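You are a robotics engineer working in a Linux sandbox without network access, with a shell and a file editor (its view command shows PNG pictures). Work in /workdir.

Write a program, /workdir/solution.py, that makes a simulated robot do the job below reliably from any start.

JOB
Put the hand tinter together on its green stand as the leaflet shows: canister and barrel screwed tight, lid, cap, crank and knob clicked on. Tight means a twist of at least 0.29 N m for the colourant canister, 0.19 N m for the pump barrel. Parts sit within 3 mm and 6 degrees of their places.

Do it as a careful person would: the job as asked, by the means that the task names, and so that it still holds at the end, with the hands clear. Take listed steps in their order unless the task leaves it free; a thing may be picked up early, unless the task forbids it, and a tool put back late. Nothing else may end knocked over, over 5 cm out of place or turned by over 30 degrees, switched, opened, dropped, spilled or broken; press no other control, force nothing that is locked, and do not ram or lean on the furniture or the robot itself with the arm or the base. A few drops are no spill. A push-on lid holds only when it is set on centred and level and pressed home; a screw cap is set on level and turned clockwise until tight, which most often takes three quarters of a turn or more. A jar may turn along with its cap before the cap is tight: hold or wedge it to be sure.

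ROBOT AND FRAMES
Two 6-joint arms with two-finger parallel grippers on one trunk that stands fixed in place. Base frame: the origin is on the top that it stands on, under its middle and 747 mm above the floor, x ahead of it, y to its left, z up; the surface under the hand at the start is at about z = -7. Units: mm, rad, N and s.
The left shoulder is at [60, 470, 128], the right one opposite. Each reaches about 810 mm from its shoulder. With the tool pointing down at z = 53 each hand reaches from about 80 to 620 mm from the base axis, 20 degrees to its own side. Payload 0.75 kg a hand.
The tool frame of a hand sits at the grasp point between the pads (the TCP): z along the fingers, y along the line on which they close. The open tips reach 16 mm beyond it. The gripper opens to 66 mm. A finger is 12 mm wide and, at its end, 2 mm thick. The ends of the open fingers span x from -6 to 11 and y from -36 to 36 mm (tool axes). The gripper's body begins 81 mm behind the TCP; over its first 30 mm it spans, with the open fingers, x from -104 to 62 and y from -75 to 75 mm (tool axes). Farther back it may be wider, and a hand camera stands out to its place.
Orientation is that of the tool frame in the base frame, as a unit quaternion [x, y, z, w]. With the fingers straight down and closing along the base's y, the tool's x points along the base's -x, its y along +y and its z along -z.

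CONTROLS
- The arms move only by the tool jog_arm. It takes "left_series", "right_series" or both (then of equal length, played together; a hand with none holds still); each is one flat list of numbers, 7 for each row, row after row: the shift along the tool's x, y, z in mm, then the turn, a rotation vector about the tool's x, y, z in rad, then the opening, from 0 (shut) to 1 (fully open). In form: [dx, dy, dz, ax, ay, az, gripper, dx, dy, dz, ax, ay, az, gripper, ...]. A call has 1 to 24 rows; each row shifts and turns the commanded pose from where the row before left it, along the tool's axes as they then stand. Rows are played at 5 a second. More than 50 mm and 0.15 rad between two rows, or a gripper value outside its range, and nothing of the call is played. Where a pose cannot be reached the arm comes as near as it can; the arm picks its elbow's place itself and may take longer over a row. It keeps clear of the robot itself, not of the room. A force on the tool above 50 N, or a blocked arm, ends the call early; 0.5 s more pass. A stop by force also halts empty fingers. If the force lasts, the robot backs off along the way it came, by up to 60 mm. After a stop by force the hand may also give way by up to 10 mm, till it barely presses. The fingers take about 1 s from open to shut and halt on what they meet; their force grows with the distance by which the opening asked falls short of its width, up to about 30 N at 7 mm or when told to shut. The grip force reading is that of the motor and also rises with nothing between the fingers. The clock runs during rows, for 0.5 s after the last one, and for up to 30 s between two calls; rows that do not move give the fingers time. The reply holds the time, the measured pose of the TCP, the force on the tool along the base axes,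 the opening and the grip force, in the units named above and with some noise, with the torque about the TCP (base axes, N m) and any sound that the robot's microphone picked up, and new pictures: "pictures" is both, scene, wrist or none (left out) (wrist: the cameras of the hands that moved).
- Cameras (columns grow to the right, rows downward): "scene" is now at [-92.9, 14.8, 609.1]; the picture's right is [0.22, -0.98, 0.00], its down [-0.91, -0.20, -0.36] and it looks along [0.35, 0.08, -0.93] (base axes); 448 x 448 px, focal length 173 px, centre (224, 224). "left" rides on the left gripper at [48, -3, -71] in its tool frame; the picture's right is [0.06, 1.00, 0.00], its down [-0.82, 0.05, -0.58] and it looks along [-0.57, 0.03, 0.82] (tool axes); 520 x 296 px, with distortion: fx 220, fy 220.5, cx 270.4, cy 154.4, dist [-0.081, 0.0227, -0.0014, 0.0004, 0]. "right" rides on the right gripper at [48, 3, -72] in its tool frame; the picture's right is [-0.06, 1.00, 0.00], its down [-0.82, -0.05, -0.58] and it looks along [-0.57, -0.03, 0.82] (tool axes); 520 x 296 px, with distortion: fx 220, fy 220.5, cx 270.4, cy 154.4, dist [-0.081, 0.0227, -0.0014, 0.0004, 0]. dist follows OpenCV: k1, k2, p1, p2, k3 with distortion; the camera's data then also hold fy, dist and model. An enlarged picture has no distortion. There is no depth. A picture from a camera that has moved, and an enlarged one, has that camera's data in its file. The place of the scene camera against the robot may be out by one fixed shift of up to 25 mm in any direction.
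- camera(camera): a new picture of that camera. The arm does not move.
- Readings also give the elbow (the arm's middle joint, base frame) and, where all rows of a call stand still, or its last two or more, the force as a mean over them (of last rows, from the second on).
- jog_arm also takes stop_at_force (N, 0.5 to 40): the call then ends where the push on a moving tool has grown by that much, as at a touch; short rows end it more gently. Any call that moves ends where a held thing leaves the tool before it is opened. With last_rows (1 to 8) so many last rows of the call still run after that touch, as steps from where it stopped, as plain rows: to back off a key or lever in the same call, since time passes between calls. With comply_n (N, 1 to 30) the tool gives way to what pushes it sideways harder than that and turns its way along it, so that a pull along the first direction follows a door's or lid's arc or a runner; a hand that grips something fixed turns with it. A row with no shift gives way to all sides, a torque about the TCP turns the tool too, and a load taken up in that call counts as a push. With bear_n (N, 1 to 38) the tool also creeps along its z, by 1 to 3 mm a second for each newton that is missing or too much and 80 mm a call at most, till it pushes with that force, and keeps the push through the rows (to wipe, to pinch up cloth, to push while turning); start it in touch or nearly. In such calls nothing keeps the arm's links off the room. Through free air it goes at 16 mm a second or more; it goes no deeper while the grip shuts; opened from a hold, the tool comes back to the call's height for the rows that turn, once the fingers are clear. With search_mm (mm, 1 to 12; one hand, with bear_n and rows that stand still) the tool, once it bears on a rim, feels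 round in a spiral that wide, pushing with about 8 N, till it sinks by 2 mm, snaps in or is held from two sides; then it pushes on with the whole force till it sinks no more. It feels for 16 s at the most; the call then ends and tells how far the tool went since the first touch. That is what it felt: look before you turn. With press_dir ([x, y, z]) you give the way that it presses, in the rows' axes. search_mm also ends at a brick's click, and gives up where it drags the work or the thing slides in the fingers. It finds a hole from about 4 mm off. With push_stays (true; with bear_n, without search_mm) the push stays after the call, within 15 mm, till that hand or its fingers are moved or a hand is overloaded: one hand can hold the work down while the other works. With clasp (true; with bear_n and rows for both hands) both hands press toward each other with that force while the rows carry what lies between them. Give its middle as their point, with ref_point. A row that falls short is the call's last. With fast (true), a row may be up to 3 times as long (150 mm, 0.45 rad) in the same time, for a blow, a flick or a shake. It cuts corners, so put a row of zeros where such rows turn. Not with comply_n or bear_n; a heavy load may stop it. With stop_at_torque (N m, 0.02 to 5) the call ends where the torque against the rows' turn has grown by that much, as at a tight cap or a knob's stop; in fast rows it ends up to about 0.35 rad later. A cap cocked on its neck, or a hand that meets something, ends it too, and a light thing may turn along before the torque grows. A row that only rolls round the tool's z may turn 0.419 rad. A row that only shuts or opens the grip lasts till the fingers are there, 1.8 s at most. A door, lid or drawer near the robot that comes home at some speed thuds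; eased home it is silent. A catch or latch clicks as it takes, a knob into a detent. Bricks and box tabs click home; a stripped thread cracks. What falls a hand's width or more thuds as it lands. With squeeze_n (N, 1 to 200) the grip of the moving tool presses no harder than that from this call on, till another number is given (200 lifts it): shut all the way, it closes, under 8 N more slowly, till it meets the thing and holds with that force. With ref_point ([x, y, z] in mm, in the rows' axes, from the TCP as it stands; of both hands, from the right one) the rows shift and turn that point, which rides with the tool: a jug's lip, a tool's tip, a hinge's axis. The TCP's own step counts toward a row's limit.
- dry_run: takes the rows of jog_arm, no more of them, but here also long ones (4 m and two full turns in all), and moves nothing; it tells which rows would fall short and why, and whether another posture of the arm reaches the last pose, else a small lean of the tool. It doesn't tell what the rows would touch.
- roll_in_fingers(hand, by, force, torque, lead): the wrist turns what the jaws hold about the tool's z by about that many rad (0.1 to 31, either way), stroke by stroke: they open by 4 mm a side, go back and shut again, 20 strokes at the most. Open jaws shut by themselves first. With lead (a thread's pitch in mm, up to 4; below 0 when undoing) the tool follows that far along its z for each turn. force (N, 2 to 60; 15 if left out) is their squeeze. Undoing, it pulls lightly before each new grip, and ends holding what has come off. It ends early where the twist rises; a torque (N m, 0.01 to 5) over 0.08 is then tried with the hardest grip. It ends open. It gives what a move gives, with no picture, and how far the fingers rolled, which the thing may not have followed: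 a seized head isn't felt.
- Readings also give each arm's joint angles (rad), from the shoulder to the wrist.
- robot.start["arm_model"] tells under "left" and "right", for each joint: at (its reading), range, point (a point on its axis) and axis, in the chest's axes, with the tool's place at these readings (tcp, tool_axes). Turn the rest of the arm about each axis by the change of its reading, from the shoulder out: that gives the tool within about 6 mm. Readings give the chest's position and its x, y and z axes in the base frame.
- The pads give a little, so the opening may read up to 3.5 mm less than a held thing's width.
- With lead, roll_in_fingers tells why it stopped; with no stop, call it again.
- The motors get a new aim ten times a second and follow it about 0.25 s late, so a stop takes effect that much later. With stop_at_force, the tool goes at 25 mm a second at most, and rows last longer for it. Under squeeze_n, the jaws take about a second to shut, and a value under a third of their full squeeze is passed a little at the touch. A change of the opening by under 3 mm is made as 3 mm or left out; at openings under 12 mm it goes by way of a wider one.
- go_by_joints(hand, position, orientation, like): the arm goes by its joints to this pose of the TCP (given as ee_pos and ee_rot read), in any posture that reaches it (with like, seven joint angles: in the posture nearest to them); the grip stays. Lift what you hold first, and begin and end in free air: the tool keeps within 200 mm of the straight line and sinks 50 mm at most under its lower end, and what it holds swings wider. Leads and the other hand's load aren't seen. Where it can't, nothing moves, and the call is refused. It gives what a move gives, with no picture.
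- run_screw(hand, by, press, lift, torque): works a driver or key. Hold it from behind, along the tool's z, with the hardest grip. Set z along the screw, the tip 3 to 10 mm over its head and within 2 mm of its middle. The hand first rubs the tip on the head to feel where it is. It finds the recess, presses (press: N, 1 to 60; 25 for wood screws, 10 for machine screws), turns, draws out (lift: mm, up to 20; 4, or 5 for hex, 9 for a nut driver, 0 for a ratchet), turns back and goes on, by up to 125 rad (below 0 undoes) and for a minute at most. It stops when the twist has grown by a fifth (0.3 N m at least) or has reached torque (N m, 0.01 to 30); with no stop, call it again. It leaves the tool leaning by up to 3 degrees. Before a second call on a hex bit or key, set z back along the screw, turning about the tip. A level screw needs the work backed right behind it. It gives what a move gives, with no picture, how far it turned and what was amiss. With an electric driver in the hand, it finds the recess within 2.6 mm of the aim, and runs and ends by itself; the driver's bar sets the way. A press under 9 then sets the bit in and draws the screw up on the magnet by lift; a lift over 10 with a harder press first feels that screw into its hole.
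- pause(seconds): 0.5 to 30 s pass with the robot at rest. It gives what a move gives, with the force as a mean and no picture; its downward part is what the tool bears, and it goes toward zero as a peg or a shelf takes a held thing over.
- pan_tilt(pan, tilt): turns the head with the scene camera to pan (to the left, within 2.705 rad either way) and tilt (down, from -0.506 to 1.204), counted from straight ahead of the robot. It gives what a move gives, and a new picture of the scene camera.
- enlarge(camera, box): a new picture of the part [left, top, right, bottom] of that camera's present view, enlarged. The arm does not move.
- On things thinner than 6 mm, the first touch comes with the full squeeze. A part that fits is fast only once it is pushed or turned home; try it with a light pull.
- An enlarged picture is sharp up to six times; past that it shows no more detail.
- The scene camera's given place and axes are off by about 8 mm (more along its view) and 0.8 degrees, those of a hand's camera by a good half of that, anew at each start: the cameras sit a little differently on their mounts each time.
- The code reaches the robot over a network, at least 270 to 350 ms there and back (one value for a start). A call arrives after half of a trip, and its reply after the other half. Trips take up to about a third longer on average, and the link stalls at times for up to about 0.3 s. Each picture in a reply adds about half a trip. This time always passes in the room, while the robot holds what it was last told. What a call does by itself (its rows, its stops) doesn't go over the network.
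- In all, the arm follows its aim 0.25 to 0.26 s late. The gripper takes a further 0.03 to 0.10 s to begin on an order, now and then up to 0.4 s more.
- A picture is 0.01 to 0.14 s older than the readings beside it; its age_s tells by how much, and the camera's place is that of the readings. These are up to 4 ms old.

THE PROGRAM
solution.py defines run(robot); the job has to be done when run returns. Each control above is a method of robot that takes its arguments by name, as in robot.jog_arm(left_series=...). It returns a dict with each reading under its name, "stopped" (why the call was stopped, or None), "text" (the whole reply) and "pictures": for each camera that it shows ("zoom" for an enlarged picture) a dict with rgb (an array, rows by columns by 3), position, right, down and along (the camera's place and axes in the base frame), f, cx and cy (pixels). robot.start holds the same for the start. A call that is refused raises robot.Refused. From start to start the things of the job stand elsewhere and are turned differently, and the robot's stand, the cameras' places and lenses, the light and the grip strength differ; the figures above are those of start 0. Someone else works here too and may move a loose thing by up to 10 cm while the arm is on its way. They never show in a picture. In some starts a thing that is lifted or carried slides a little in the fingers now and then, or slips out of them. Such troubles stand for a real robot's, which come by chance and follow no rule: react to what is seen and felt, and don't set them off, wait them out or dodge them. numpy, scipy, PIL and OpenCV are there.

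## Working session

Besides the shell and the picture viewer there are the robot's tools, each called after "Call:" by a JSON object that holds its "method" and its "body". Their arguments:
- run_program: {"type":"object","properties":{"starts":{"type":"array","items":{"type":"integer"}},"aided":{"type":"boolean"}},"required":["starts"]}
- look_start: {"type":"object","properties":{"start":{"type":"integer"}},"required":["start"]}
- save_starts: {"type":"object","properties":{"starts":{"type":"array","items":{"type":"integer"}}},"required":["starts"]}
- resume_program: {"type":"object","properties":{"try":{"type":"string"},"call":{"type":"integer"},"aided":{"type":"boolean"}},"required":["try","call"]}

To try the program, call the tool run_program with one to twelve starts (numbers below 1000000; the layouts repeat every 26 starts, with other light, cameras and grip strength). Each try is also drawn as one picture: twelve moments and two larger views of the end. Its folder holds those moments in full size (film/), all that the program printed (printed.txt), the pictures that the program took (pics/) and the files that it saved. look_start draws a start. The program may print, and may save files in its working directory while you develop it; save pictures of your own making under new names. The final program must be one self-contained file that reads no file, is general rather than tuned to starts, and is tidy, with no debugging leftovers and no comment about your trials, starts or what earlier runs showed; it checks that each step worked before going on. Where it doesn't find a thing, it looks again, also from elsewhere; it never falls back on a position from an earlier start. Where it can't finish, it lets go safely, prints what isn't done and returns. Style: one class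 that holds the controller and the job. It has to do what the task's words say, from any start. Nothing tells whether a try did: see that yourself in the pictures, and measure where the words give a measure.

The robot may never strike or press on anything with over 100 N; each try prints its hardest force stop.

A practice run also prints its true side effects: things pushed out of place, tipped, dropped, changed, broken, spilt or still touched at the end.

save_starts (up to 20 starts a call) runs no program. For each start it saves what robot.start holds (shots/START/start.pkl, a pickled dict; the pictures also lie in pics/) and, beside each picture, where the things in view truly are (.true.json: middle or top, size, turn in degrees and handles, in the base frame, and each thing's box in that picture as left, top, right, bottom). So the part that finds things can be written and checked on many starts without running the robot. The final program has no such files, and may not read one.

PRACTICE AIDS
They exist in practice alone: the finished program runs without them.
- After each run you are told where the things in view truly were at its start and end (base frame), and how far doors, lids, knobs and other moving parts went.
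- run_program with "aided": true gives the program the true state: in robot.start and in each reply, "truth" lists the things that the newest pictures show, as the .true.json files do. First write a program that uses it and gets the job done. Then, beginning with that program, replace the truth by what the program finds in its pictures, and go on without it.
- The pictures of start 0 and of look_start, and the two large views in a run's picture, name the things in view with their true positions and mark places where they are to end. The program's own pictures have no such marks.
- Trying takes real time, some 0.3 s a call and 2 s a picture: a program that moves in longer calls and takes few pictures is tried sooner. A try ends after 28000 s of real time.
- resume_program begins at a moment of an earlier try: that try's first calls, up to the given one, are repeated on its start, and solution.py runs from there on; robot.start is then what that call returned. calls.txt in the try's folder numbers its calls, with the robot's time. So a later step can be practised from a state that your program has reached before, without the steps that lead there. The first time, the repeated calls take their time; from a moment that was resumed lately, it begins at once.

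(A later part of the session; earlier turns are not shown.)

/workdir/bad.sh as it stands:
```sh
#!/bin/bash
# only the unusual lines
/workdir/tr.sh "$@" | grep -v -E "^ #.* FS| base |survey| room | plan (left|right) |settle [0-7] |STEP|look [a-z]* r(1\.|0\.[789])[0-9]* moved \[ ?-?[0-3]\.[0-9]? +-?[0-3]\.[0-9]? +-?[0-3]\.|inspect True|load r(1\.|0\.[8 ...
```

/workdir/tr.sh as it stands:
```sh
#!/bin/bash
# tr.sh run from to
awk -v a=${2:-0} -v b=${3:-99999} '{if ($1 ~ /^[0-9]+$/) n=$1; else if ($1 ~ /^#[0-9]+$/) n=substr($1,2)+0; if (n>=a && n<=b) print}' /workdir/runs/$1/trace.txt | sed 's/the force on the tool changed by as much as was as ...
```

```bash
cd /workdir && cat tracer.py; cat solution.py
```

```text
import sys,pickle,time,os,traceback,glob
sys.path.insert(0,'/workdir')
import sol
from sol import *
from vis import draw,NAMES
np.set_printoptions(precision=1,suppress=True,linewidth=220)
class Log:
    def __init__(s,robot):
        s.r=robot;s.log=[('start',{},s.pack(robot.start))];s.Refused=robot.Refused;s.start=robot.start;s.truth={}
    def pack(s,r): return {**r,'pictures':{k:{**p,'rgb':cv2.imencode('.png',p['rgb'],[cv2.IMWRITE_PNG_COMPRESSION,1])[1]} for k,p in r.get('pictures',{}).items()}}
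    def __getattr__(s,n):
        def f(**k):
            try: r=getattr(s.r,n)(**k)
            except s.Refused as e: s.log.append((n,k,{'refused':str(e)}));raise
            s.log.append((n,k,s.pack(r)))
            for t in r.get('truth',[]): s.truth[t['name']]=t
            heard=[l for l in r['text'].split('\n') if l.startswith('heard') or 'short' in l or 'first touch' in l]
            if r['stopped'] or heard:
                h='right' if 'right_series' in k else 'left'
                print('      #%d'%(len(s.log)-1),(r['stopped'] or '').split('): ')[-1].split(';')[0][:60],*[x[:150] for x in heard],'F',r.get(h+'_wrist_force'),'Tz',r.get(h+'_wrist_torque',[0])[-1],'w',r.get(h+'_width'),{a:b for a,b in k.items() if a in('bear_n',)} or '')
            return r
        return f
class End(BaseException): pass
class Replay:
    class Refused(Exception): pass
    def __init__(s,run,upto=10**9):
        s.L=pickle.load(open(glob.glob(f'/workdir/runs/{run}/log.pkl')[0],'rb'));s.i=0;s.start=s.un(s.L[0][2]);s.upto=upto
    def un(s,r): return {**r,'pictures':{k:{**p,'rgb':cv2.imdecode(p['rgb'],1)} for k,p in r.get('pictures',{}).items()}}
    def __getattr__(s,n):
        def f(**k):
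            s.i+=1
            if s.i>=min(len(s.L),s.upto) or s.L[s.i][0]!=n: raise End((s.i,n))
            if 'refused' in s.L[s.i][2]: raise s.Refused(s.L[s.i][2]['refused'])
            return s.un(s.L[s.i][2])
        return f
def six(T): e=untwist(T);return '%s %s'%(e[:3],e[3:]/DEG)
def slim(o):
    if isinstance(o,Record) and hasattr(o,'matches'): return Record(**{k:v for k,v in vars(o).items() if k!='matches'})
    if isinstance(o,dict): return {k:slim(v) for k,v in o.items()}
    if isinstance(o,list) and o and hasattr(o[0],'pose'): return [slim(v) for v in o]
    return o
KNOWN={**{id(v):k for k,v in SHAPES.items()},id(STAND):'STAND',id(RACK):'RACK',id(LEAFLET):'LEAFLET',id(POLE):'POLE',id(ARM_FOOT):'ARM_FOOT'}
class Pk(pickle.Pickler):
    def persistent_id(s,o): return KNOWN.get(id(o))
class Un(pickle.Unpickler):
    def persistent_load(s,k): return SHAPES.get(k) or getattr(sol,k)
import io
def dumps(o): b=io.BytesIO();Pk(b).dump(o);return b.getvalue()
def loads(b): return Un(io.BytesIO(b)).load()
class T(Assembler):
    out='.'
    def __init__(s,r): super().__init__(r);s.states=[]
    def n(s): return len(s.robot.log)-1
    def keep(s,what,*a): s.states.append((s.n(),what,a,dumps({k:slim(v) for k,v in vars(s).items() if k not in('robot','states','reading')})))
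    def say(s,*a): print('%4d t%.0f'%(s.n(),s.reading['time']),*a,flush=True)
    def pic(s,tag,view,things):
        im=draw(view,things,1,others=False);cv2.putText(im,'%d %s'%(s.n(),tag),(3,14),0,.5,(0,0,255));cv2.imwrite('%s/v%04d_%s.jpg'%(s.out,s.n(),tag),im)
    def calibrate(s,side,*a):
        super().calibrate(side,*a);e=s.errors[SLOTS[side]];s.say('cal',side,len(a[1]),e[:6]/DEG,e[6:9],'stand',s.errors[30:33],round(s.errors[33]/DEG,1))
    def survey(s,view,names):
        if not names: return
        s.keep('survey',list(names));super().survey(view,names);s.say('survey',view.shot.camera,{n:round(float(getattr(s.loose[n],'rating',s.loose[n].support)),2) if n in s.loose else None for n in names})
        s.pic('survey',view,list(s.loose.values())+s.rack)
    def look_over(s,side,name,r):
        s.keep('look_over',side,name,r);old=s.loose[name].place;super().look_over(side,name,r);f=s.loose.get(name)
        s.say('  look',name,*(['r%.2f'%getattr(f,'rating',f.support),'moved',f.place-old,'tilt %.0f'%np.degrees(np.arccos(min(1,f.pose[2,2]))),'sunk %.1f'%s.sunk(name,f.pose)] if f else ['LOST']));s.pic('look',s.v,list(s.loose.values()))
    def look_at(s,*a): T.v=super().look_at(*a);return T.v
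    def plan(s,step):
        s.keep('plan',step.name);t=time.time();p=super().plan(step)
        if not p: s.say('  plan NONE')
        elif not p.direct or p.score<-15 or time.time()-t>2: s.say('  plan',p.side,'direct' if p.direct else 'via %s z%.1f'%(p.goal[:2,3],p.goal[2,2]),'%.1f %.1fs'%(p.score,time.time()-t))
        return p
    def take(s,p):
        try: super().take(p)
        finally: s.say('  take',p.side,'score %.1f slant %.0f site %.0f'%(p.score,np.degrees(np.arccos(-p.grasp[2,2].clip(-1,1))),apply(p.grasp,[3.5,0,12])[2]),'w',s.reading[p.side+'_width'],p.tool[:3,3])
    def check_load(s,side,view):
        s.keep('check_load',side);l=s.hands[side].load;old=l.pose;f=None
        try: f=super().check_load(side,view)
        finally:
            c=apply(inv(old),[3.5,0,11]);s.say('  load',f and 'r%.2f sh%.2f'%(f.rating,f.shown),apply(l.pose,c)-[3.5,0,11],untwist(l.pose@inv(old))[3:]/DEG);s.pic('load',view,[body(l.solids,s.tool(side)@l.pose)])
    def check_base(s,step,view,others):
        f=super().check_base(step,view,others);s.say('  base s%.2f sh%.2f'%(f.support,f.shown),s.bias)
    def lower(s,side,pose,e,rocks=0):
        n=s.n();r=super().lower(side,pose,e,rocks);p=inv(s.on_stand(0,0))@s.tool(side)@s.hands[side].load.pose;s.say('  lower',s.n()-n,p[:3,3],'ok' if r<e or e<-999 else 'HIGH','F',s.reading[side+'_wrist_force']);return r
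    def take_aim(s,side,p,t,free):
        n=s.n();m=lambda:(t-apply(s.tool(side),p));a=m();super().take_aim(side,p,t,free);s.say('  settle',s.n()-n,a,m())
    def inspect(s,step,h):
        s.keep('inspect',step.name,h);F=[];b=sol.best_of
        def spy(x): F.append(b(x));return F[-1]
        sol.best_of=spy
        try: r=super().inspect(step,h)
        finally: sol.best_of=b
        f=s.loose.get(step.name,F[0]);t=s.robot.truth.get(NAMES[step.name])
        s.say('  inspect',bool(r),'r%.2f s%.2f sh%.2f'%(f.rating,f.support,f.shown),six(inv(s.on_stand(step.x,h[0]))@f.pose),t and 'T %s yaw%.0f tilt%d foot%.0f'%(apply(inv(s.on_stand(step.x,0)),t['centre'])[:2].round(),(t['yaw']-s.errors[33]/DEG+180)%360-180,t['tilt'],t['foot_top_z'][0]-s.table.height) or '');s.pic('inspect',s.v,[f]);return r
    def fit_part(s,step): s.say('STEP',step.name,'%.0fs'%(time.time()-T.t0));s.keep('step',step.name);return super().fit_part(step)
    def map_room(s,shots): super().map_room(shots);s.say('room',[(f.place[:2].round().tolist(),round(float(f.rating),2)) for f in s.furniture if hasattr(f,'place')])
    def search(s,name): s.say('search',name);s.keep('search',name);return super().search(name)
    def route(s,side,end):
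        t=time.time()
        try: return super().route(side,end)
        except Mishap: s.keep('route',side,end);raise
        finally:
            if time.time()-t>1.5: s.say('  slow route %.1f'%(time.time()-t))
    def screw(s,step):
        s.keep('screw',step.name);T.rolls=[]
        try: return super().screw(step)
        finally: s.say('  screw sum %.1f'%sum(r[0] for r in T.rolls),' '.join('%.1f/%.2f'%r for r in T.rolls))
    def roll(s,a,*b,**k):
        q=s.joints('left')[5];r=super().roll(a,*b,**k)
        if a>0 and s.hands['left'].opening==0: T.rolls.append((s.joints('left')[5]-q,s.reading['left_wrist_torque'][2]))
        return r
def state(run,n,what=None):
    S=pickle.load(open(glob.glob(f'/workdir/runs/{run}/states.pkl')[0],'rb'));x=[x for x in S if x[0]==n and what in(None,x[1])][0];return loads(x[3]),x[2]
def go(robot,resume=None,attempts=3):
    sol.ATTEMPTS=attempts
    L=Log(robot);T.t0=time.time();out=sys.stdout;sys.stdout=open('trace.txt','w')
    if resume:
        a=T.__new__(T);st,args=state(*resume,'step');vars(a).update(st,robot=L,reading=robot.start,states=[])
        if 'left_ee_pos' not in robot.start: a.reading=L.pause(seconds=.5)
        T.get_ready=lambda s:None;sol.STEPS[:]=[x for x in STEPS if x.name not in a.mounted]
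    else: a=T(L)
    try: a.run();a.say('END',a.to_do(),'%.0fs'%(time.time()-T.t0),'cpu %.0f'%time.process_time())
    except Exception: traceback.print_exc(file=sys.stdout);print('CRASH',file=out)
    finally: sys.stdout.close();sys.stdout=out;print('todo',len(a.to_do()));pickle.dump(L.log,open('log.pkl','wb'));pickle.dump(a.states,open('states.pkl','wb'))
def at(run,n,what):
    """assembler as it stood at call n, replaying the log from there"""
    R=Replay(run);L=Log(R);L.log=R.L[:n+1];R.i=n;a=T.__new__(T);st,args=state(run,n,what);T.t0=time.time();T.out='/tmp/o';os.makedirs(T.out,exist_ok=True)
    vars(a).update(st,robot=L,reading=[r for _,_,r in L.log if 'left_ee_pos' in r][-1],states=[]);return a,args
def lastview(a,n=None):
    _,k,r=a.robot.r.L[n or a.n()];return a.view_of(a.shot_of(k['camera'],a.robot.r.un(r)['pictures']['zoom']))
import sys; sys.path.insert(0,'/workdir')
import tracer
def run(robot): tracer.go(robot)
```

Call:
{"method": "run_program", "body": {"starts": [0,1,3,4,8,10,2,5], "aided": true}}

```text
start 0: the program ran to its end; ended at 1310 s after 771 calls; force stops 0; side effects: none; picture: runs/040_start0/film.png
truly, at the start (base frame, mm): canister seal middle [108.0, 219.0, -3.0], turned 175.0 degrees; stirring paddle middle [330.0, 59.0, 53.0], turned -94.0 degrees; pump valve middle [259.0, 96.0, 5.0], turned 145.0 degrees; pump plunger middle [326.0, -6.0, 50.0], turned -94.0 degrees; dose collar middle [431.0, 124.0, 0.0], turned -102.0 degrees; colourant canister middle [74.0, 133.0, 21.0], turned 30.0 degrees; canister lid middle [403.0, 389.0, 1.0], turned -79.0 degrees; stirring crank middle [167.0, 374.0, 1.0], turned -126.0 degrees; pump barrel middle [218.0, -85.0, 10.0], turned -91.0 degrees; barrel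 cap middle [145.0, 1.0, 1.0], turned 88.0 degrees; plunger knob middle [315.0, 148.0, 6.0], turned 84.0 degrees; leaflet middle [544.0, -561.0, 125.0], turned -94.0 degrees; teal t-shirt middle [323.0, -337.0, 24.0], its own corners (two of the hem, then the upper outer ends) [[244.0, -337.0, -6.0], [316.0, -333.0, -6.0], [366.0, -439.0, -6.0], [273.0, -257.0, -6.0]], the middle of its top edge [405.0, -365.0, -3.0], 20% lying open; leaflet middle [600.0, 272.0, 125.0], turned -95.0 degrees
truly, at the end (base frame, mm): stirring paddle middle [242.0, 259.0, 144.0], turned -95.0 degrees; pump valve middle [237.0, 175.0, 76.0], turned 123.0 degrees; pump plunger middle [237.0, 174.0, 144.0], turned -93.0 degrees; dose collar middle [238.0, 174.0, 176.0], turned -136.0 degrees; colourant canister middle [243.0, 260.0, 123.0], turned -172.0 degrees; canister lid middle [243.0, 260.0, 178.0], turned -98.0 degrees; stirring crank middle [242.0, 244.0, 203.0], turned -93.0 degrees; pump barrel middle [237.0, 175.0, 110.0], turned 91.0 degrees; barrel cap middle [237.0, 175.0, 160.0], turned 130.0 degrees; plunger knob middle [238.0, 174.0, 200.0], turned 92.0 degrees; teal t-shirt middle [323.0, -337.0, 24.0], its own corners (two of the hem, then the upper outer ends) [[244.0, -337.0, -6.0], [316.0, -333.0, -6.0], [366.0, -439.0, -6.0], [273.0, -257.0, -6.0]], the middle of its top edge [405.0, -365.0, -3.0], 20% lying open; leaflet middle [544.0, -561.0, 125.0], turned -94.0 degrees
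todo 0

start 1: the program ran to its end; ended at 1564 s after 906 calls; force stops 0; side effects: none; picture: runs/040_start1/film.png
truly, at the start (base frame, mm): canister seal middle [215.0, -12.0, -1.0], turned -115.0 degrees; stirring paddle middle [278.0, -32.0, 55.0], turned -92.0 degrees; pump valve middle [213.0, -148.0, 7.0], turned -30.0 degrees; pump plunger middle [276.0, -97.0, 52.0], turned -92.0 degrees; dose collar middle [87.0, -14.0, 2.0], turned -140.0 degrees; colourant canister middle [29.0, 147.0, 23.0], turned 32.0 degrees; canister lid middle [317.0, 224.0, 3.0], turned -56.0 degrees; stirring crank middle [284.0, 417.0, 4.0], turned -166.0 degrees; pump barrel middle [201.0, -214.0, 12.0], turned -28.0 degrees; barrel cap middle [4.0, -204.0, 3.0], turned -88.0 degrees; plunger knob middle [240.0, 260.0, 8.0], turned 140.0 degrees; leaflet middle [566.0, 14.0, 128.0], turned -92.0 degrees; teal t-shirt middle [282.0, -428.0, 27.0], its own corners (two of the hem, then the upper outer ends) [[203.0, -430.0, -4.0], [275.0, -423.0, -4.0], [327.0, -528.0, -4.0], [230.0, -349.0, -4.0]], the middle of its top edge [365.0, -453.0, 0.0], 20% lying open
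truly, at the end (base frame, mm): stirring paddle middle [185.0, 167.0, 146.0], turned -91.0 degrees; pump plunger middle [182.0, 82.0, 146.0], turned -77.0 degrees; dose collar middle [182.0, 82.0, 178.0], turned 126.0 degrees; colourant canister middle [185.0, 167.0, 125.0], turned 101.0 degrees; canister lid middle [185.0, 167.0, 181.0], turned -58.0 degrees; stirring crank middle [185.0, 151.0, 205.0], turned -92.0 degrees; pump barrel middle [182.0, 82.0, 113.0], turned -79.0 degrees; barrel cap middle [182.0, 82.0, 163.0], turned -45.0 degrees; plunger knob middle [183.0, 81.0, 202.0], turned 168.0 degrees; teal t-shirt middle [282.0, -428.0, 27.0], its own corners (two of the hem, then the upper outer ends) [[203.0, -430.0, -4.0], [275.0, -423.0, -4.0], [327.0, -528.0, -4.0], [230.0, -349.0, -4.0]], the middle of its top edge [365.0, -453.0, 0.0], 20% lying open; leaflet middle [510.0, -646.0, 128.0], turned -92.0 degrees
todo 0

start 3: the program ran to its end; ended at 1645 s after 969 calls; force stops 0; side effects: none; picture: runs/040_start3/film.png
truly, at the start (base frame, mm): canister seal middle [360.0, 109.0, 0.0], turned -55.0 degrees; stirring paddle middle [327.0, -46.0, 56.0], turned -93.0 degrees; pump plunger middle [324.0, -111.0, 53.0], turned -93.0 degrees; dose collar middle [68.0, 46.0, 3.0], turned 13.0 degrees; colourant canister middle [204.0, 269.0, 24.0], turned -118.0 degrees; canister lid middle [376.0, 211.0, 4.0], turned -134.0 degrees; stirring crank middle [93.0, 152.0, 5.0], turned 17.0 degrees; pump barrel middle [43.0, -145.0, 13.0], turned -52.0 degrees; barrel cap middle [407.0, -24.0, 4.0], turned 159.0 degrees; plunger knob middle [411.0, -151.0, 9.0], turned -59.0 degrees; leaflet middle [593.0, 105.0,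 128.0], turned -81.0 degrees; teal t-shirt middle [327.0, -442.0, 28.0], its own corners (two of the hem, then the upper outer ends) [[248.0, -443.0, -3.0], [320.0, -437.0, -3.0], [372.0, -542.0, -3.0], [276.0, -363.0, -3.0]], the middle of its top edge [410.0, -468.0, 1.0], 20% lying open
truly, at the end (base frame, mm): canister seal middle [235.0, 154.0, 70.0], turned -46.0 degrees; stirring paddle middle [236.0, 153.0, 147.0], turned -77.0 degrees; pump valve middle [232.0, 69.0, 79.0], turned -95.0 degrees; pump plunger middle [177.0, -92.0, 49.0], turned -45.0 degrees; dose collar middle [68.0, 46.0, 3.0], turned 13.0 degrees; colourant canister middle [236.0, 154.0, 126.0], turned 174.0 degrees; canister lid middle [236.0, 154.0, 181.0], turned -136.0 degrees; stirring crank middle [235.0, 138.0, 206.0], turned -92.0 degrees; pump barrel middle [232.0, 69.0, 113.0], turned -94.0 degrees; barrel cap middle [407.0, -24.0, 4.0], turned 159.0 degrees; plunger knob middle [411.0, -151.0, 9.0], turned -59.0 degrees; teal t-shirt middle [327.0, -442.0, 28.0], its own corners (two of the hem, then the upper outer ends) [[248.0, -443.0, -3.0], [320.0, -437.0, -3.0], [372.0, -542.0, -3.0], [276.0, -363.0, -3.0]], the middle of its top edge [410.0, -468.0, 1.0], 20% lying open; leaflet middle [553.0, -661.0, 128.0], turned -93.0 degrees
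todo 4

start 4: the program ran to its end; ended at 1725 s after 1105 calls; force stops 0; side effects: none; picture: runs/040_start4/film.png
truly, at the start (base frame, mm): canister seal middle [16.0, 180.0, -1.0], turned 164.0 degrees; stirring paddle middle [300.0, 12.0, 56.0], turned -76.0 degrees; pump valve middle [279.0, 130.0, 7.0], turned 98.0 degrees; pump plunger middle [315.0, -51.0, 52.0], turned -76.0 degrees; dose collar middle [81.0, 157.0, 2.0], turned -14.0 degrees; colourant canister middle [233.0, 297.0, 23.0], turned 21.0 degrees; canister lid middle [308.0, 210.0, 4.0], turned 30.0 degrees; stirring crank middle [226.0, 392.0, 4.0], turned -62.0 degrees; pump barrel middle [104.0, -248.0, 12.0], turned 127.0 degrees; barrel cap middle [400.0, 43.0, 4.0], turned 92.0 degrees; plunger knob middle [409.0, -59.0, 8.0], turned 167.0 degrees; leaflet middle [552.0, 177.0, 128.0], turned -75.0 degrees; teal t-shirt middle [412.0, -368.0, 27.0], its own corners (two of the hem, then the upper outer ends) [[336.0, -391.0, -3.0], [404.0, -365.0, -3.0], [483.0, -451.0, -4.0], [340.0, -306.0, -4.0]], the middle of its top edge [498.0, -369.0, 0.0], 20% lying open
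truly, at the end (base frame, mm): stirring paddle middle [156.0, 177.0, 147.0], turned -75.0 degrees; pump valve middle [176.0, 95.0, 78.0], turned 113.0 degrees; pump plunger middle [179.0, -87.0, 48.0], turned -35.0 degrees; dose collar middle [81.0, 157.0, 2.0], turned -14.0 degrees; colourant canister middle [156.0, 178.0, 126.0], turned 24.0 degrees; canister lid middle [156.0, 178.0, 181.0], turned 28.0 degrees; stirring crank middle [159.0, 162.0, 206.0], turned -77.0 degrees; pump barrel middle [176.0, 95.0, 113.0], turned -90.0 degrees; barrel cap middle [400.0, 43.0, 4.0], turned 92.0 degrees; plunger knob middle [409.0, -59.0, 8.0], turned 167.0 degrees; teal t-shirt middle [412.0, -368.0, 27.0], its own corners (two of the hem, then the upper outer ends) [[336.0, -391.0, -3.0], [404.0, -365.0, -3.0], [483.0, -451.0, -4.0], [340.0, -306.0, -4.0]], the middle of its top edge [498.0, -369.0, 0.0], 20% lying open
todo 4

start 8: the program ran to its end; ended at 321 s after 137 calls; force stops 0; side effects: none; picture: runs/040_start8/film.png
truly, at the start (base frame, mm): canister seal middle [123.0, 131.0, -4.0], turned 170.0 degrees; stirring paddle middle [339.0, -43.0, 52.0], turned -95.0 degrees; pump plunger middle [333.0, -108.0, 49.0], turned -95.0 degrees; dose collar middle [270.0, -232.0, -1.0], turned 83.0 degrees; colourant canister middle [62.0, 271.0, 20.0], turned 39.0 degrees; canister lid middle [304.0, 306.0, 0.0], turned 134.0 degrees; stirring crank middle [351.0, 93.0, 1.0], turned 53.0 degrees; pump barrel middle [122.0, -37.0, 9.0], turned -106.0 degrees; barrel cap middle [420.0, 148.0, 0.0], turned 25.0 degrees; plunger knob middle [373.0, 23.0, 5.0], turned 120.0 degrees; leaflet middle [601.0, 96.0, 124.0], turned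 -108.0 degrees; teal t-shirt middle [323.0, -439.0, 24.0], its own corners (two of the hem, then the upper outer ends) [[244.0, -437.0, -7.0], [316.0, -434.0, -7.0], [363.0, -541.0, -7.0], [275.0, -358.0, -7.0]], the middle of its top edge [404.0, -468.0, -3.0], 20% lying open
truly, at the end (base frame, mm): canister seal middle [131.0, 125.0, 11.0], turned -66.0 degrees; stirring paddle middle [339.0, -43.0, 52.0], turned -95.0 degrees; pump plunger middle [333.0, -108.0, 49.0], turned -95.0 degrees; dose collar middle [270.0, -232.0, -1.0], turned 83.0 degrees; colourant canister middle [62.0, 271.0, 20.0], turned 39.0 degrees; canister lid middle [304.0, 306.0, 0.0], turned 134.0 degrees; stirring crank middle [351.0, 93.0, 1.0], turned 53.0 degrees; pump barrel middle [122.0, -37.0, 9.0], turned -106.0 degrees; barrel cap middle [420.0, 148.0, 0.0], turned 25.0 degrees; plunger knob middle [373.0, 23.0, 5.0], turned 120.0 degrees; teal t-shirt middle [323.0, -439.0, 24.0], its own corners (two of the hem, then the upper outer ends) [[244.0, -437.0, -7.0], [316.0, -434.0, -7.0], [363.0, -541.0, -7.0], [275.0, -358.0, -7.0]], the middle of its top edge [404.0, -468.0, -3.0], 20% lying open; leaflet middle [539.0, -668.0, 124.0], turned -95.0 degrees
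todo 11

start 10: the program ran to its end; ended at 2028 s after 1257 calls; force stops 0; side effects: none; picture: runs/040_start10/film.png
truly, at the start (base frame, mm): canister seal middle [157.0, 67.0, -3.0], turned 17.0 degrees; stirring paddle middle [371.0, -5.0, 54.0], turned -91.0 degrees; pump valve middle [514.0, -37.0, 5.0], turned -67.0 degrees; pump plunger middle [370.0, -70.0, 50.0], turned -91.0 degrees; dose collar middle [466.0, 7.0, 0.0], turned -105.0 degrees; colourant canister middle [313.0, 314.0, 21.0], turned 137.0 degrees; canister lid middle [430.0, 250.0, 2.0], turned -5.0 degrees; stirring crank middle [382.0, 493.0, 2.0], turned 146.0 degrees; pump barrel middle [96.0, -25.0, 10.0], turned -114.0 degrees; barrel cap middle [144.0, 232.0, 2.0], turned -7.0 degrees; plunger knob middle [236.0, -99.0, 6.0], turned -4.0 degrees; leaflet middle [637.0, 243.0, 126.0], turned -86.0 degrees; teal t-shirt middle [385.0, -401.0, 25.0], its own corners (two of the hem, then the upper outer ends) [[306.0, -404.0, -5.0], [378.0, -396.0, -6.0], [433.0, -499.0, -6.0], [331.0, -323.0, -6.0]], the middle of its top edge [468.0, -424.0, -2.0], 20% lying open
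truly, at the end (base frame, mm): stirring paddle middle [273.0, 191.0, 145.0], turned -88.0 degrees; pump valve middle [272.0, 106.0, 76.0], turned 7.0 degrees; pump plunger middle [300.0, 356.0, 46.0], turned -64.0 degrees; dose collar middle [466.0, 7.0, 0.0], turned -105.0 degrees; colourant canister middle [273.0, 191.0, 124.0], turned 40.0 degrees; canister lid middle [273.0, 191.0, 179.0], turned -51.0 degrees; stirring crank middle [273.0, 176.0, 204.0], turned -91.0 degrees; pump barrel middle [272.0, 106.0, 111.0], turned 75.0 degrees; barrel cap middle [144.0, 232.0, 2.0], turned -7.0 degrees; plunger knob middle [236.0, -99.0, 6.0], turned -4.0 degrees; teal t-shirt middle [385.0, -401.0, 25.0], its own corners (two of the hem, then the upper outer ends) [[306.0, -404.0, -5.0], [378.0, -396.0, -6.0], [433.0, -499.0, -6.0], [331.0, -323.0, -6.0]], the middle of its top edge [468.0, -424.0, -2.0], 20% lying open
todo 4

start 2: the program ran to its end; ended at 1337 s after 579 calls; force stops 0; side effects: none; picture: runs/040_start2/film.png
truly, at the start (base frame, mm): canister seal middle [50.0, 167.0, -1.0], turned -43.0 degrees; stirring paddle middle [311.0, -15.0, 56.0], turned -85.0 degrees; pump valve middle [311.0, 130.0, 7.0], turned -164.0 degrees; pump plunger middle [316.0, -80.0, 52.0], turned -85.0 degrees; dose collar middle [209.0, -8.0, 2.0], turned 0.0 degrees; colourant canister middle [389.0, 286.0, 23.0], turned 170.0 degrees; canister lid middle [93.0, 336.0, 4.0], turned 68.0 degrees; stirring crank middle [206.0, 360.0, 4.0], turned -82.0 degrees; pump barrel middle [410.0, -138.0, 12.0], turned 117.0 degrees; barrel cap middle [264.0, 286.0, 4.0], turned 163.0 degrees; plunger knob middle [133.0, 15.0, 8.0], turned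 133.0 degrees; teal t-shirt middle [362.0, -408.0, 27.0], its own corners (two of the hem, then the upper outer ends) [[283.0, -419.0, -3.0], [354.0, -404.0, -3.0], [419.0, -502.0, -4.0], [301.0, -336.0, -4.0]], the middle of its top edge [447.0, -423.0, 0.0], 20% lying open; leaflet middle [614.0, -597.0, 128.0], turned -85.0 degrees; leaflet middle [596.0, 115.0, 128.0], turned -87.0 degrees
truly, at the end (base frame, mm): stirring paddle middle [195.0, 171.0, 147.0], turned -87.0 degrees; pump valve middle [202.0, 86.0, 78.0], turned 141.0 degrees; pump plunger middle [316.0, -80.0, 52.0], turned -85.0 degrees; dose collar middle [209.0, -8.0, 2.0], turned 0.0 degrees; colourant canister middle [195.0, 171.0, 126.0], turned -178.0 degrees; canister lid middle [195.0, 171.0, 181.0], turned 42.0 degrees; stirring crank middle [195.0, 155.0, 206.0], turned -87.0 degrees; pump barrel middle [410.0, -138.0, 12.0], turned 117.0 degrees; barrel cap middle [264.0, 286.0, 4.0], turned 163.0 degrees; plunger knob middle [133.0, 15.0, 8.0], turned 133.0 degrees; teal t-shirt middle [362.0, -408.0, 27.0], its own corners (two of the hem, then the upper outer ends) [[283.0, -419.0, -3.0], [354.0, -404.0, -3.0], [419.0, -502.0, -4.0], [301.0, -336.0, -4.0]], the middle of its top edge [447.0, -423.0, 0.0], 20% lying open
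todo 5

start 5: the program ran to its end; ended at 677 s after 279 calls; force stops 0; side effects: none; picture: runs/040_start5/film.png
truly, at the start (base frame, mm): canister seal middle [146.0, 361.0, 1.0], turned -84.0 degrees; stirring paddle middle [312.0, 16.0, 57.0], turned -76.0 degrees; pump plunger middle [328.0, -47.0, 54.0], turned -76.0 degrees; dose collar middle [424.0, -175.0, 4.0], turned 47.0 degrees; colourant canister middle [275.0, 461.0, 25.0], turned 55.0 degrees; canister lid middle [315.0, 144.0, 5.0], turned -112.0 degrees; stirring crank middle [290.0, 334.0, 6.0], turned -104.0 degrees; pump barrel middle [441.0, 24.0, 14.0], turned -118.0 degrees; barrel cap middle [19.0, 163.0, 5.0], turned -18.0 degrees; plunger knob middle [223.0, -12.0, 10.0], turned 92.0 degrees; leaflet middle [523.0, 342.0, 129.0], turned -80.0 degrees; teal t-shirt middle [427.0, -362.0, 29.0], its own corners (two of the hem, then the upper outer ends) [[352.0, -387.0, -2.0], [419.0, -360.0, -2.0], [499.0, -446.0, -2.0], [355.0, -302.0, -2.0]], the middle of its top edge [514.0, -364.0, 2.0], 20% lying open
truly, at the end (base frame, mm): canister seal middle [146.0, 361.0, 1.0], turned -84.0 degrees; stirring paddle middle [312.0, 16.0, 57.0], turned -76.0 degrees; pump valve middle [52.0, 72.0, 9.0], turned -5.0 degrees; pump plunger middle [328.0, -47.0, 54.0], turned -76.0 degrees; dose collar middle [424.0, -175.0, 4.0], turned 47.0 degrees; colourant canister middle [275.0, 461.0, 25.0], turned 55.0 degrees; canister lid middle [315.0, 144.0, 5.0], turned -112.0 degrees; stirring crank middle [290.0, 334.0, 6.0], turned -104.0 degrees; pump barrel middle [441.0, 24.0, 14.0], turned -118.0 degrees; barrel cap middle [19.0, 163.0, 5.0], turned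 -18.0 degrees; plunger knob middle [223.0, -12.0, 10.0], turned 92.0 degrees; teal t-shirt middle [427.0, -362.0, 29.0], its own corners (two of the hem, then the upper outer ends) [[352.0, -387.0, -2.0], [419.0, -360.0, -2.0], [499.0, -446.0, -2.0], [355.0, -302.0, -2.0]], the middle of its top edge [514.0, -364.0, 2.0], 20% lying open; leaflet middle [523.0, 342.0, 129.0], turned -80.0 degrees
todo 11
```

```bash
cd /workdir; for s in 0 1 8 5; do echo "== $s"; ./bad.sh 040_start$s; done
```

```text
== 0
 32 t72 cal left 13 [-0.1 0.2 0.1 1.8 1.2 -1.8] [-1.5 1. -0.2] stand [237.4 222.2 -8.4] -93.1
 #130 the torque grew by the amount asked F [0.7, 1.1, 1.5] Tz -0.48 w 54.3 
 138 t288 screw sum 19.4 5.8/0.05 5.8/0.05 5.8/0.09 1.7/-0.48 0.4/0.69
 139 t288 inspect False r0.87 s0.54 sh1.00 [0.7 0.2 4.9] [ 0.1 -0.3 0.1] T [2. 4.] yaw-79 tilt0 foot79
 171 t340 settle 9 [-0.3 -0. -4.3] [ 2.2 -2.2 -4.6]
 199 t375 lower 28 [-38.5 1.7 109.2] HIGH F [-0.8, -0.6, 7.1]
 276 t478 search crank
 319 t553 load r0.79 sh0.81 [-0.5 0.2 1.7] [-0.3 -3.3 -2.7]
 343 t598 load r0.90 sh0.63 [ 0.4 -0.4 2.2] [-0.2 -0.4 1.1]
 381 t655 lower 4 [46.7 0.4 83.5] HIGH F [-1.0, 3.8, 4.8]
 420 t748 cal right 12 [ 0.7 0.5 -0.3 -1.1 -0.4 0.5] [ 2.5 -0.5 -1.7] stand [237.4 222.2 -8.4] -93.1
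 436 t782 load r1.08 sh1.00 [-1. -0.3 -0.9] [0.1 0.4 0.7]
 #578 the torque grew by the amount asked F [-0.1, -1.9, -0.2] Tz 0.08 w 28.9 
 586 t1014 screw sum 19.2 1.0/0.07 1.0/0.10 1.0/0.09 1.0/0.11 1.0/0.05 1.0/0.06 1.0/0.06 1.0/0.09 1.0/0.11 1.0/0.02 1.0/0.06 1.0/0.08 1.0/0.
 641 t1106 look cap r0.90 moved [-4.5 -1. -0.6] tilt 0 sunk -0.3
 771 t1309 END [] 1466s cpu 101
== 1
 35 t92 cal left 13 [-0.1 -0.2 0.3 -0.5 0.2 -1.5] [ 0.6 -2.2 -1. ] stand [180.5 126.1 -5.5] -92.2
 60 t144 settle 8 [-0.9 0.3 -5.8] [-0.5 0.3 -6.2]
 77 t166 slow route 1.8
canister: there is no free way
 98 t209 load r1.15 sh0.56 [-1.7 0.2 -1.4] [-0.2 -0.5 0.9]
 #143 the torque grew by the amount asked F [-0.2, 1.2, 0.0] Tz -0.48 w 54.7 
 151 t317 screw sum 19.5 5.8/0.04 5.8/0.03 5.8/0.08 1.8/-0.48 0.4/0.38
 165 t342 load r1.12 sh0.93 [-0.2 1.2 -0.2] [0.3 0.5 0.1]
 213 t408 take left score -4.6 slant 0 site 15 w 0.0 [315.6 224.7 22.3]
lid: the grip missed
 215 t412 search lid
 249 t469 settle 9 [-0. 0.4 -4.5] [ 0.1 -0.1 -4.4]
 350 t674 cal right 12 [ 0.5 -0. 0. 1.1 -1.4 6.6] [ 4.6 -0.9 1.7] stand [180.5 126.1 -5.5] -92.2
 357 t692 look valve r0.90 moved [2.3 6.3 0.5] tilt 0 sunk 0.3
 364 t717 look valve r1.01 moved [-4.2 -4.5 0.1] tilt 0 sunk 0.4
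 398 t780 look barrel r1.02 moved [4.1 3.8 0. ] tilt 93 sunk 0.2
 410 t810 load r0.76 sh0.68 [-2.2 0. -1.8] [ 0.4 2.9 -1.7]
 #583 the torque grew by the amount asked F [-1.1, 1.1, 1.1] Tz -0.24 w 28.5 
 591 t1083 screw sum 19.4 0.8/0.08 0.8/0.10 0.8/0.09 0.8/0.11 0.8/0.05 0.8/0.07 0.8/0.08 0.8/0.03 0.8/0.05 0.8/0.05 0.8/0.07 0.8/0.07 0.8/0.
 680 t1220 look cap r1.01 moved [6.6 2.5 0.7] tilt 0 sunk 1.5
 687 t1242 look cap r1.14 moved [-8.3 1.2 -1. ] tilt 0 sunk 0.5
 727 t1299 lower 19 [ 46.1 0.7 163.6] HIGH F [-1.0, 8.2, 10.6]
 733 t1306 lower 4 [ 46.6 1.1 164.3] HIGH F [-3.6, 8.8, 5.8]
 740 t1315 lower 4 [ 47.7 0.3 165. ] HIGH F [-4.0, 12.2, 7.5]
 746 t1322 lower 3 [ 49.7 0.8 165.2] HIGH F [-2.3, 6.4, 5.4]
 756 t1334 lower 7 [ 45.8 0.3 162.9] HIGH F [-1.6, 5.5, 10.5]
 763 t1342 lower 4 [ 49.9 2.4 165.1] HIGH F [-3.5, 9.6, 7.0]
 774 t1357 lower 2 [ 46.5 0.1 206.9] HIGH F [-1.7, 4.0, 3.4]
 906 t1564 END [] 1758s cpu 92
== 8
 36 t91 cal left 13 [-0.1 -0.2 -0.3 -0.7 -0.6 -2.1] [-3.1 -3.6 -3.7] stand [254.2 118.7 -7. ] -95.0
 41 t116 look seal r1.03 moved [-45. 26.5 -0.3] tilt 0 sunk -0.2
 #51 the held thing left the tool heard: thud F [0.2, -0.5, 0.6] Tz 0.03 w 11.6 
seal: it slipped out of the fingers
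 54 t141 search seal
seal: there is no free way
 92 t218 search seal
seal: there is no free way
Giving up: the seal could not be fitted. Not done: seal, canister, paddle, lid, crank, valve, barrel, plunger, cap, collar, knob.
 137 t321 END ['seal', 'canister', 'paddle', 'lid', 'crank', 'valve', 'barrel', 'plunger', 'cap', 'collar', 'knob'] 379s cpu 80
== 5
 42 t108 cal left 13 [-0.5 0.4 0.1 3.6 1.4 1.5] [0.9 1.3 6.8] stand [175.1 146.5 -3.9] -75.1
 42 t108 search seal
seal: there is no free way
 133 t326 search seal
seal: it is not to be seen
 220 t538 search seal
seal: there is no free way
Giving up: the seal could not be fitted. Not done: seal, canister, paddle, lid, crank, valve, barrel, plunger, cap, collar, knob.
 279 t676 END ['seal', 'canister', 'paddle', 'lid', 'crank', 'valve', 'barrel', 'plunger', 'cap', 'collar', 'knob'] 679s cpu 109
```

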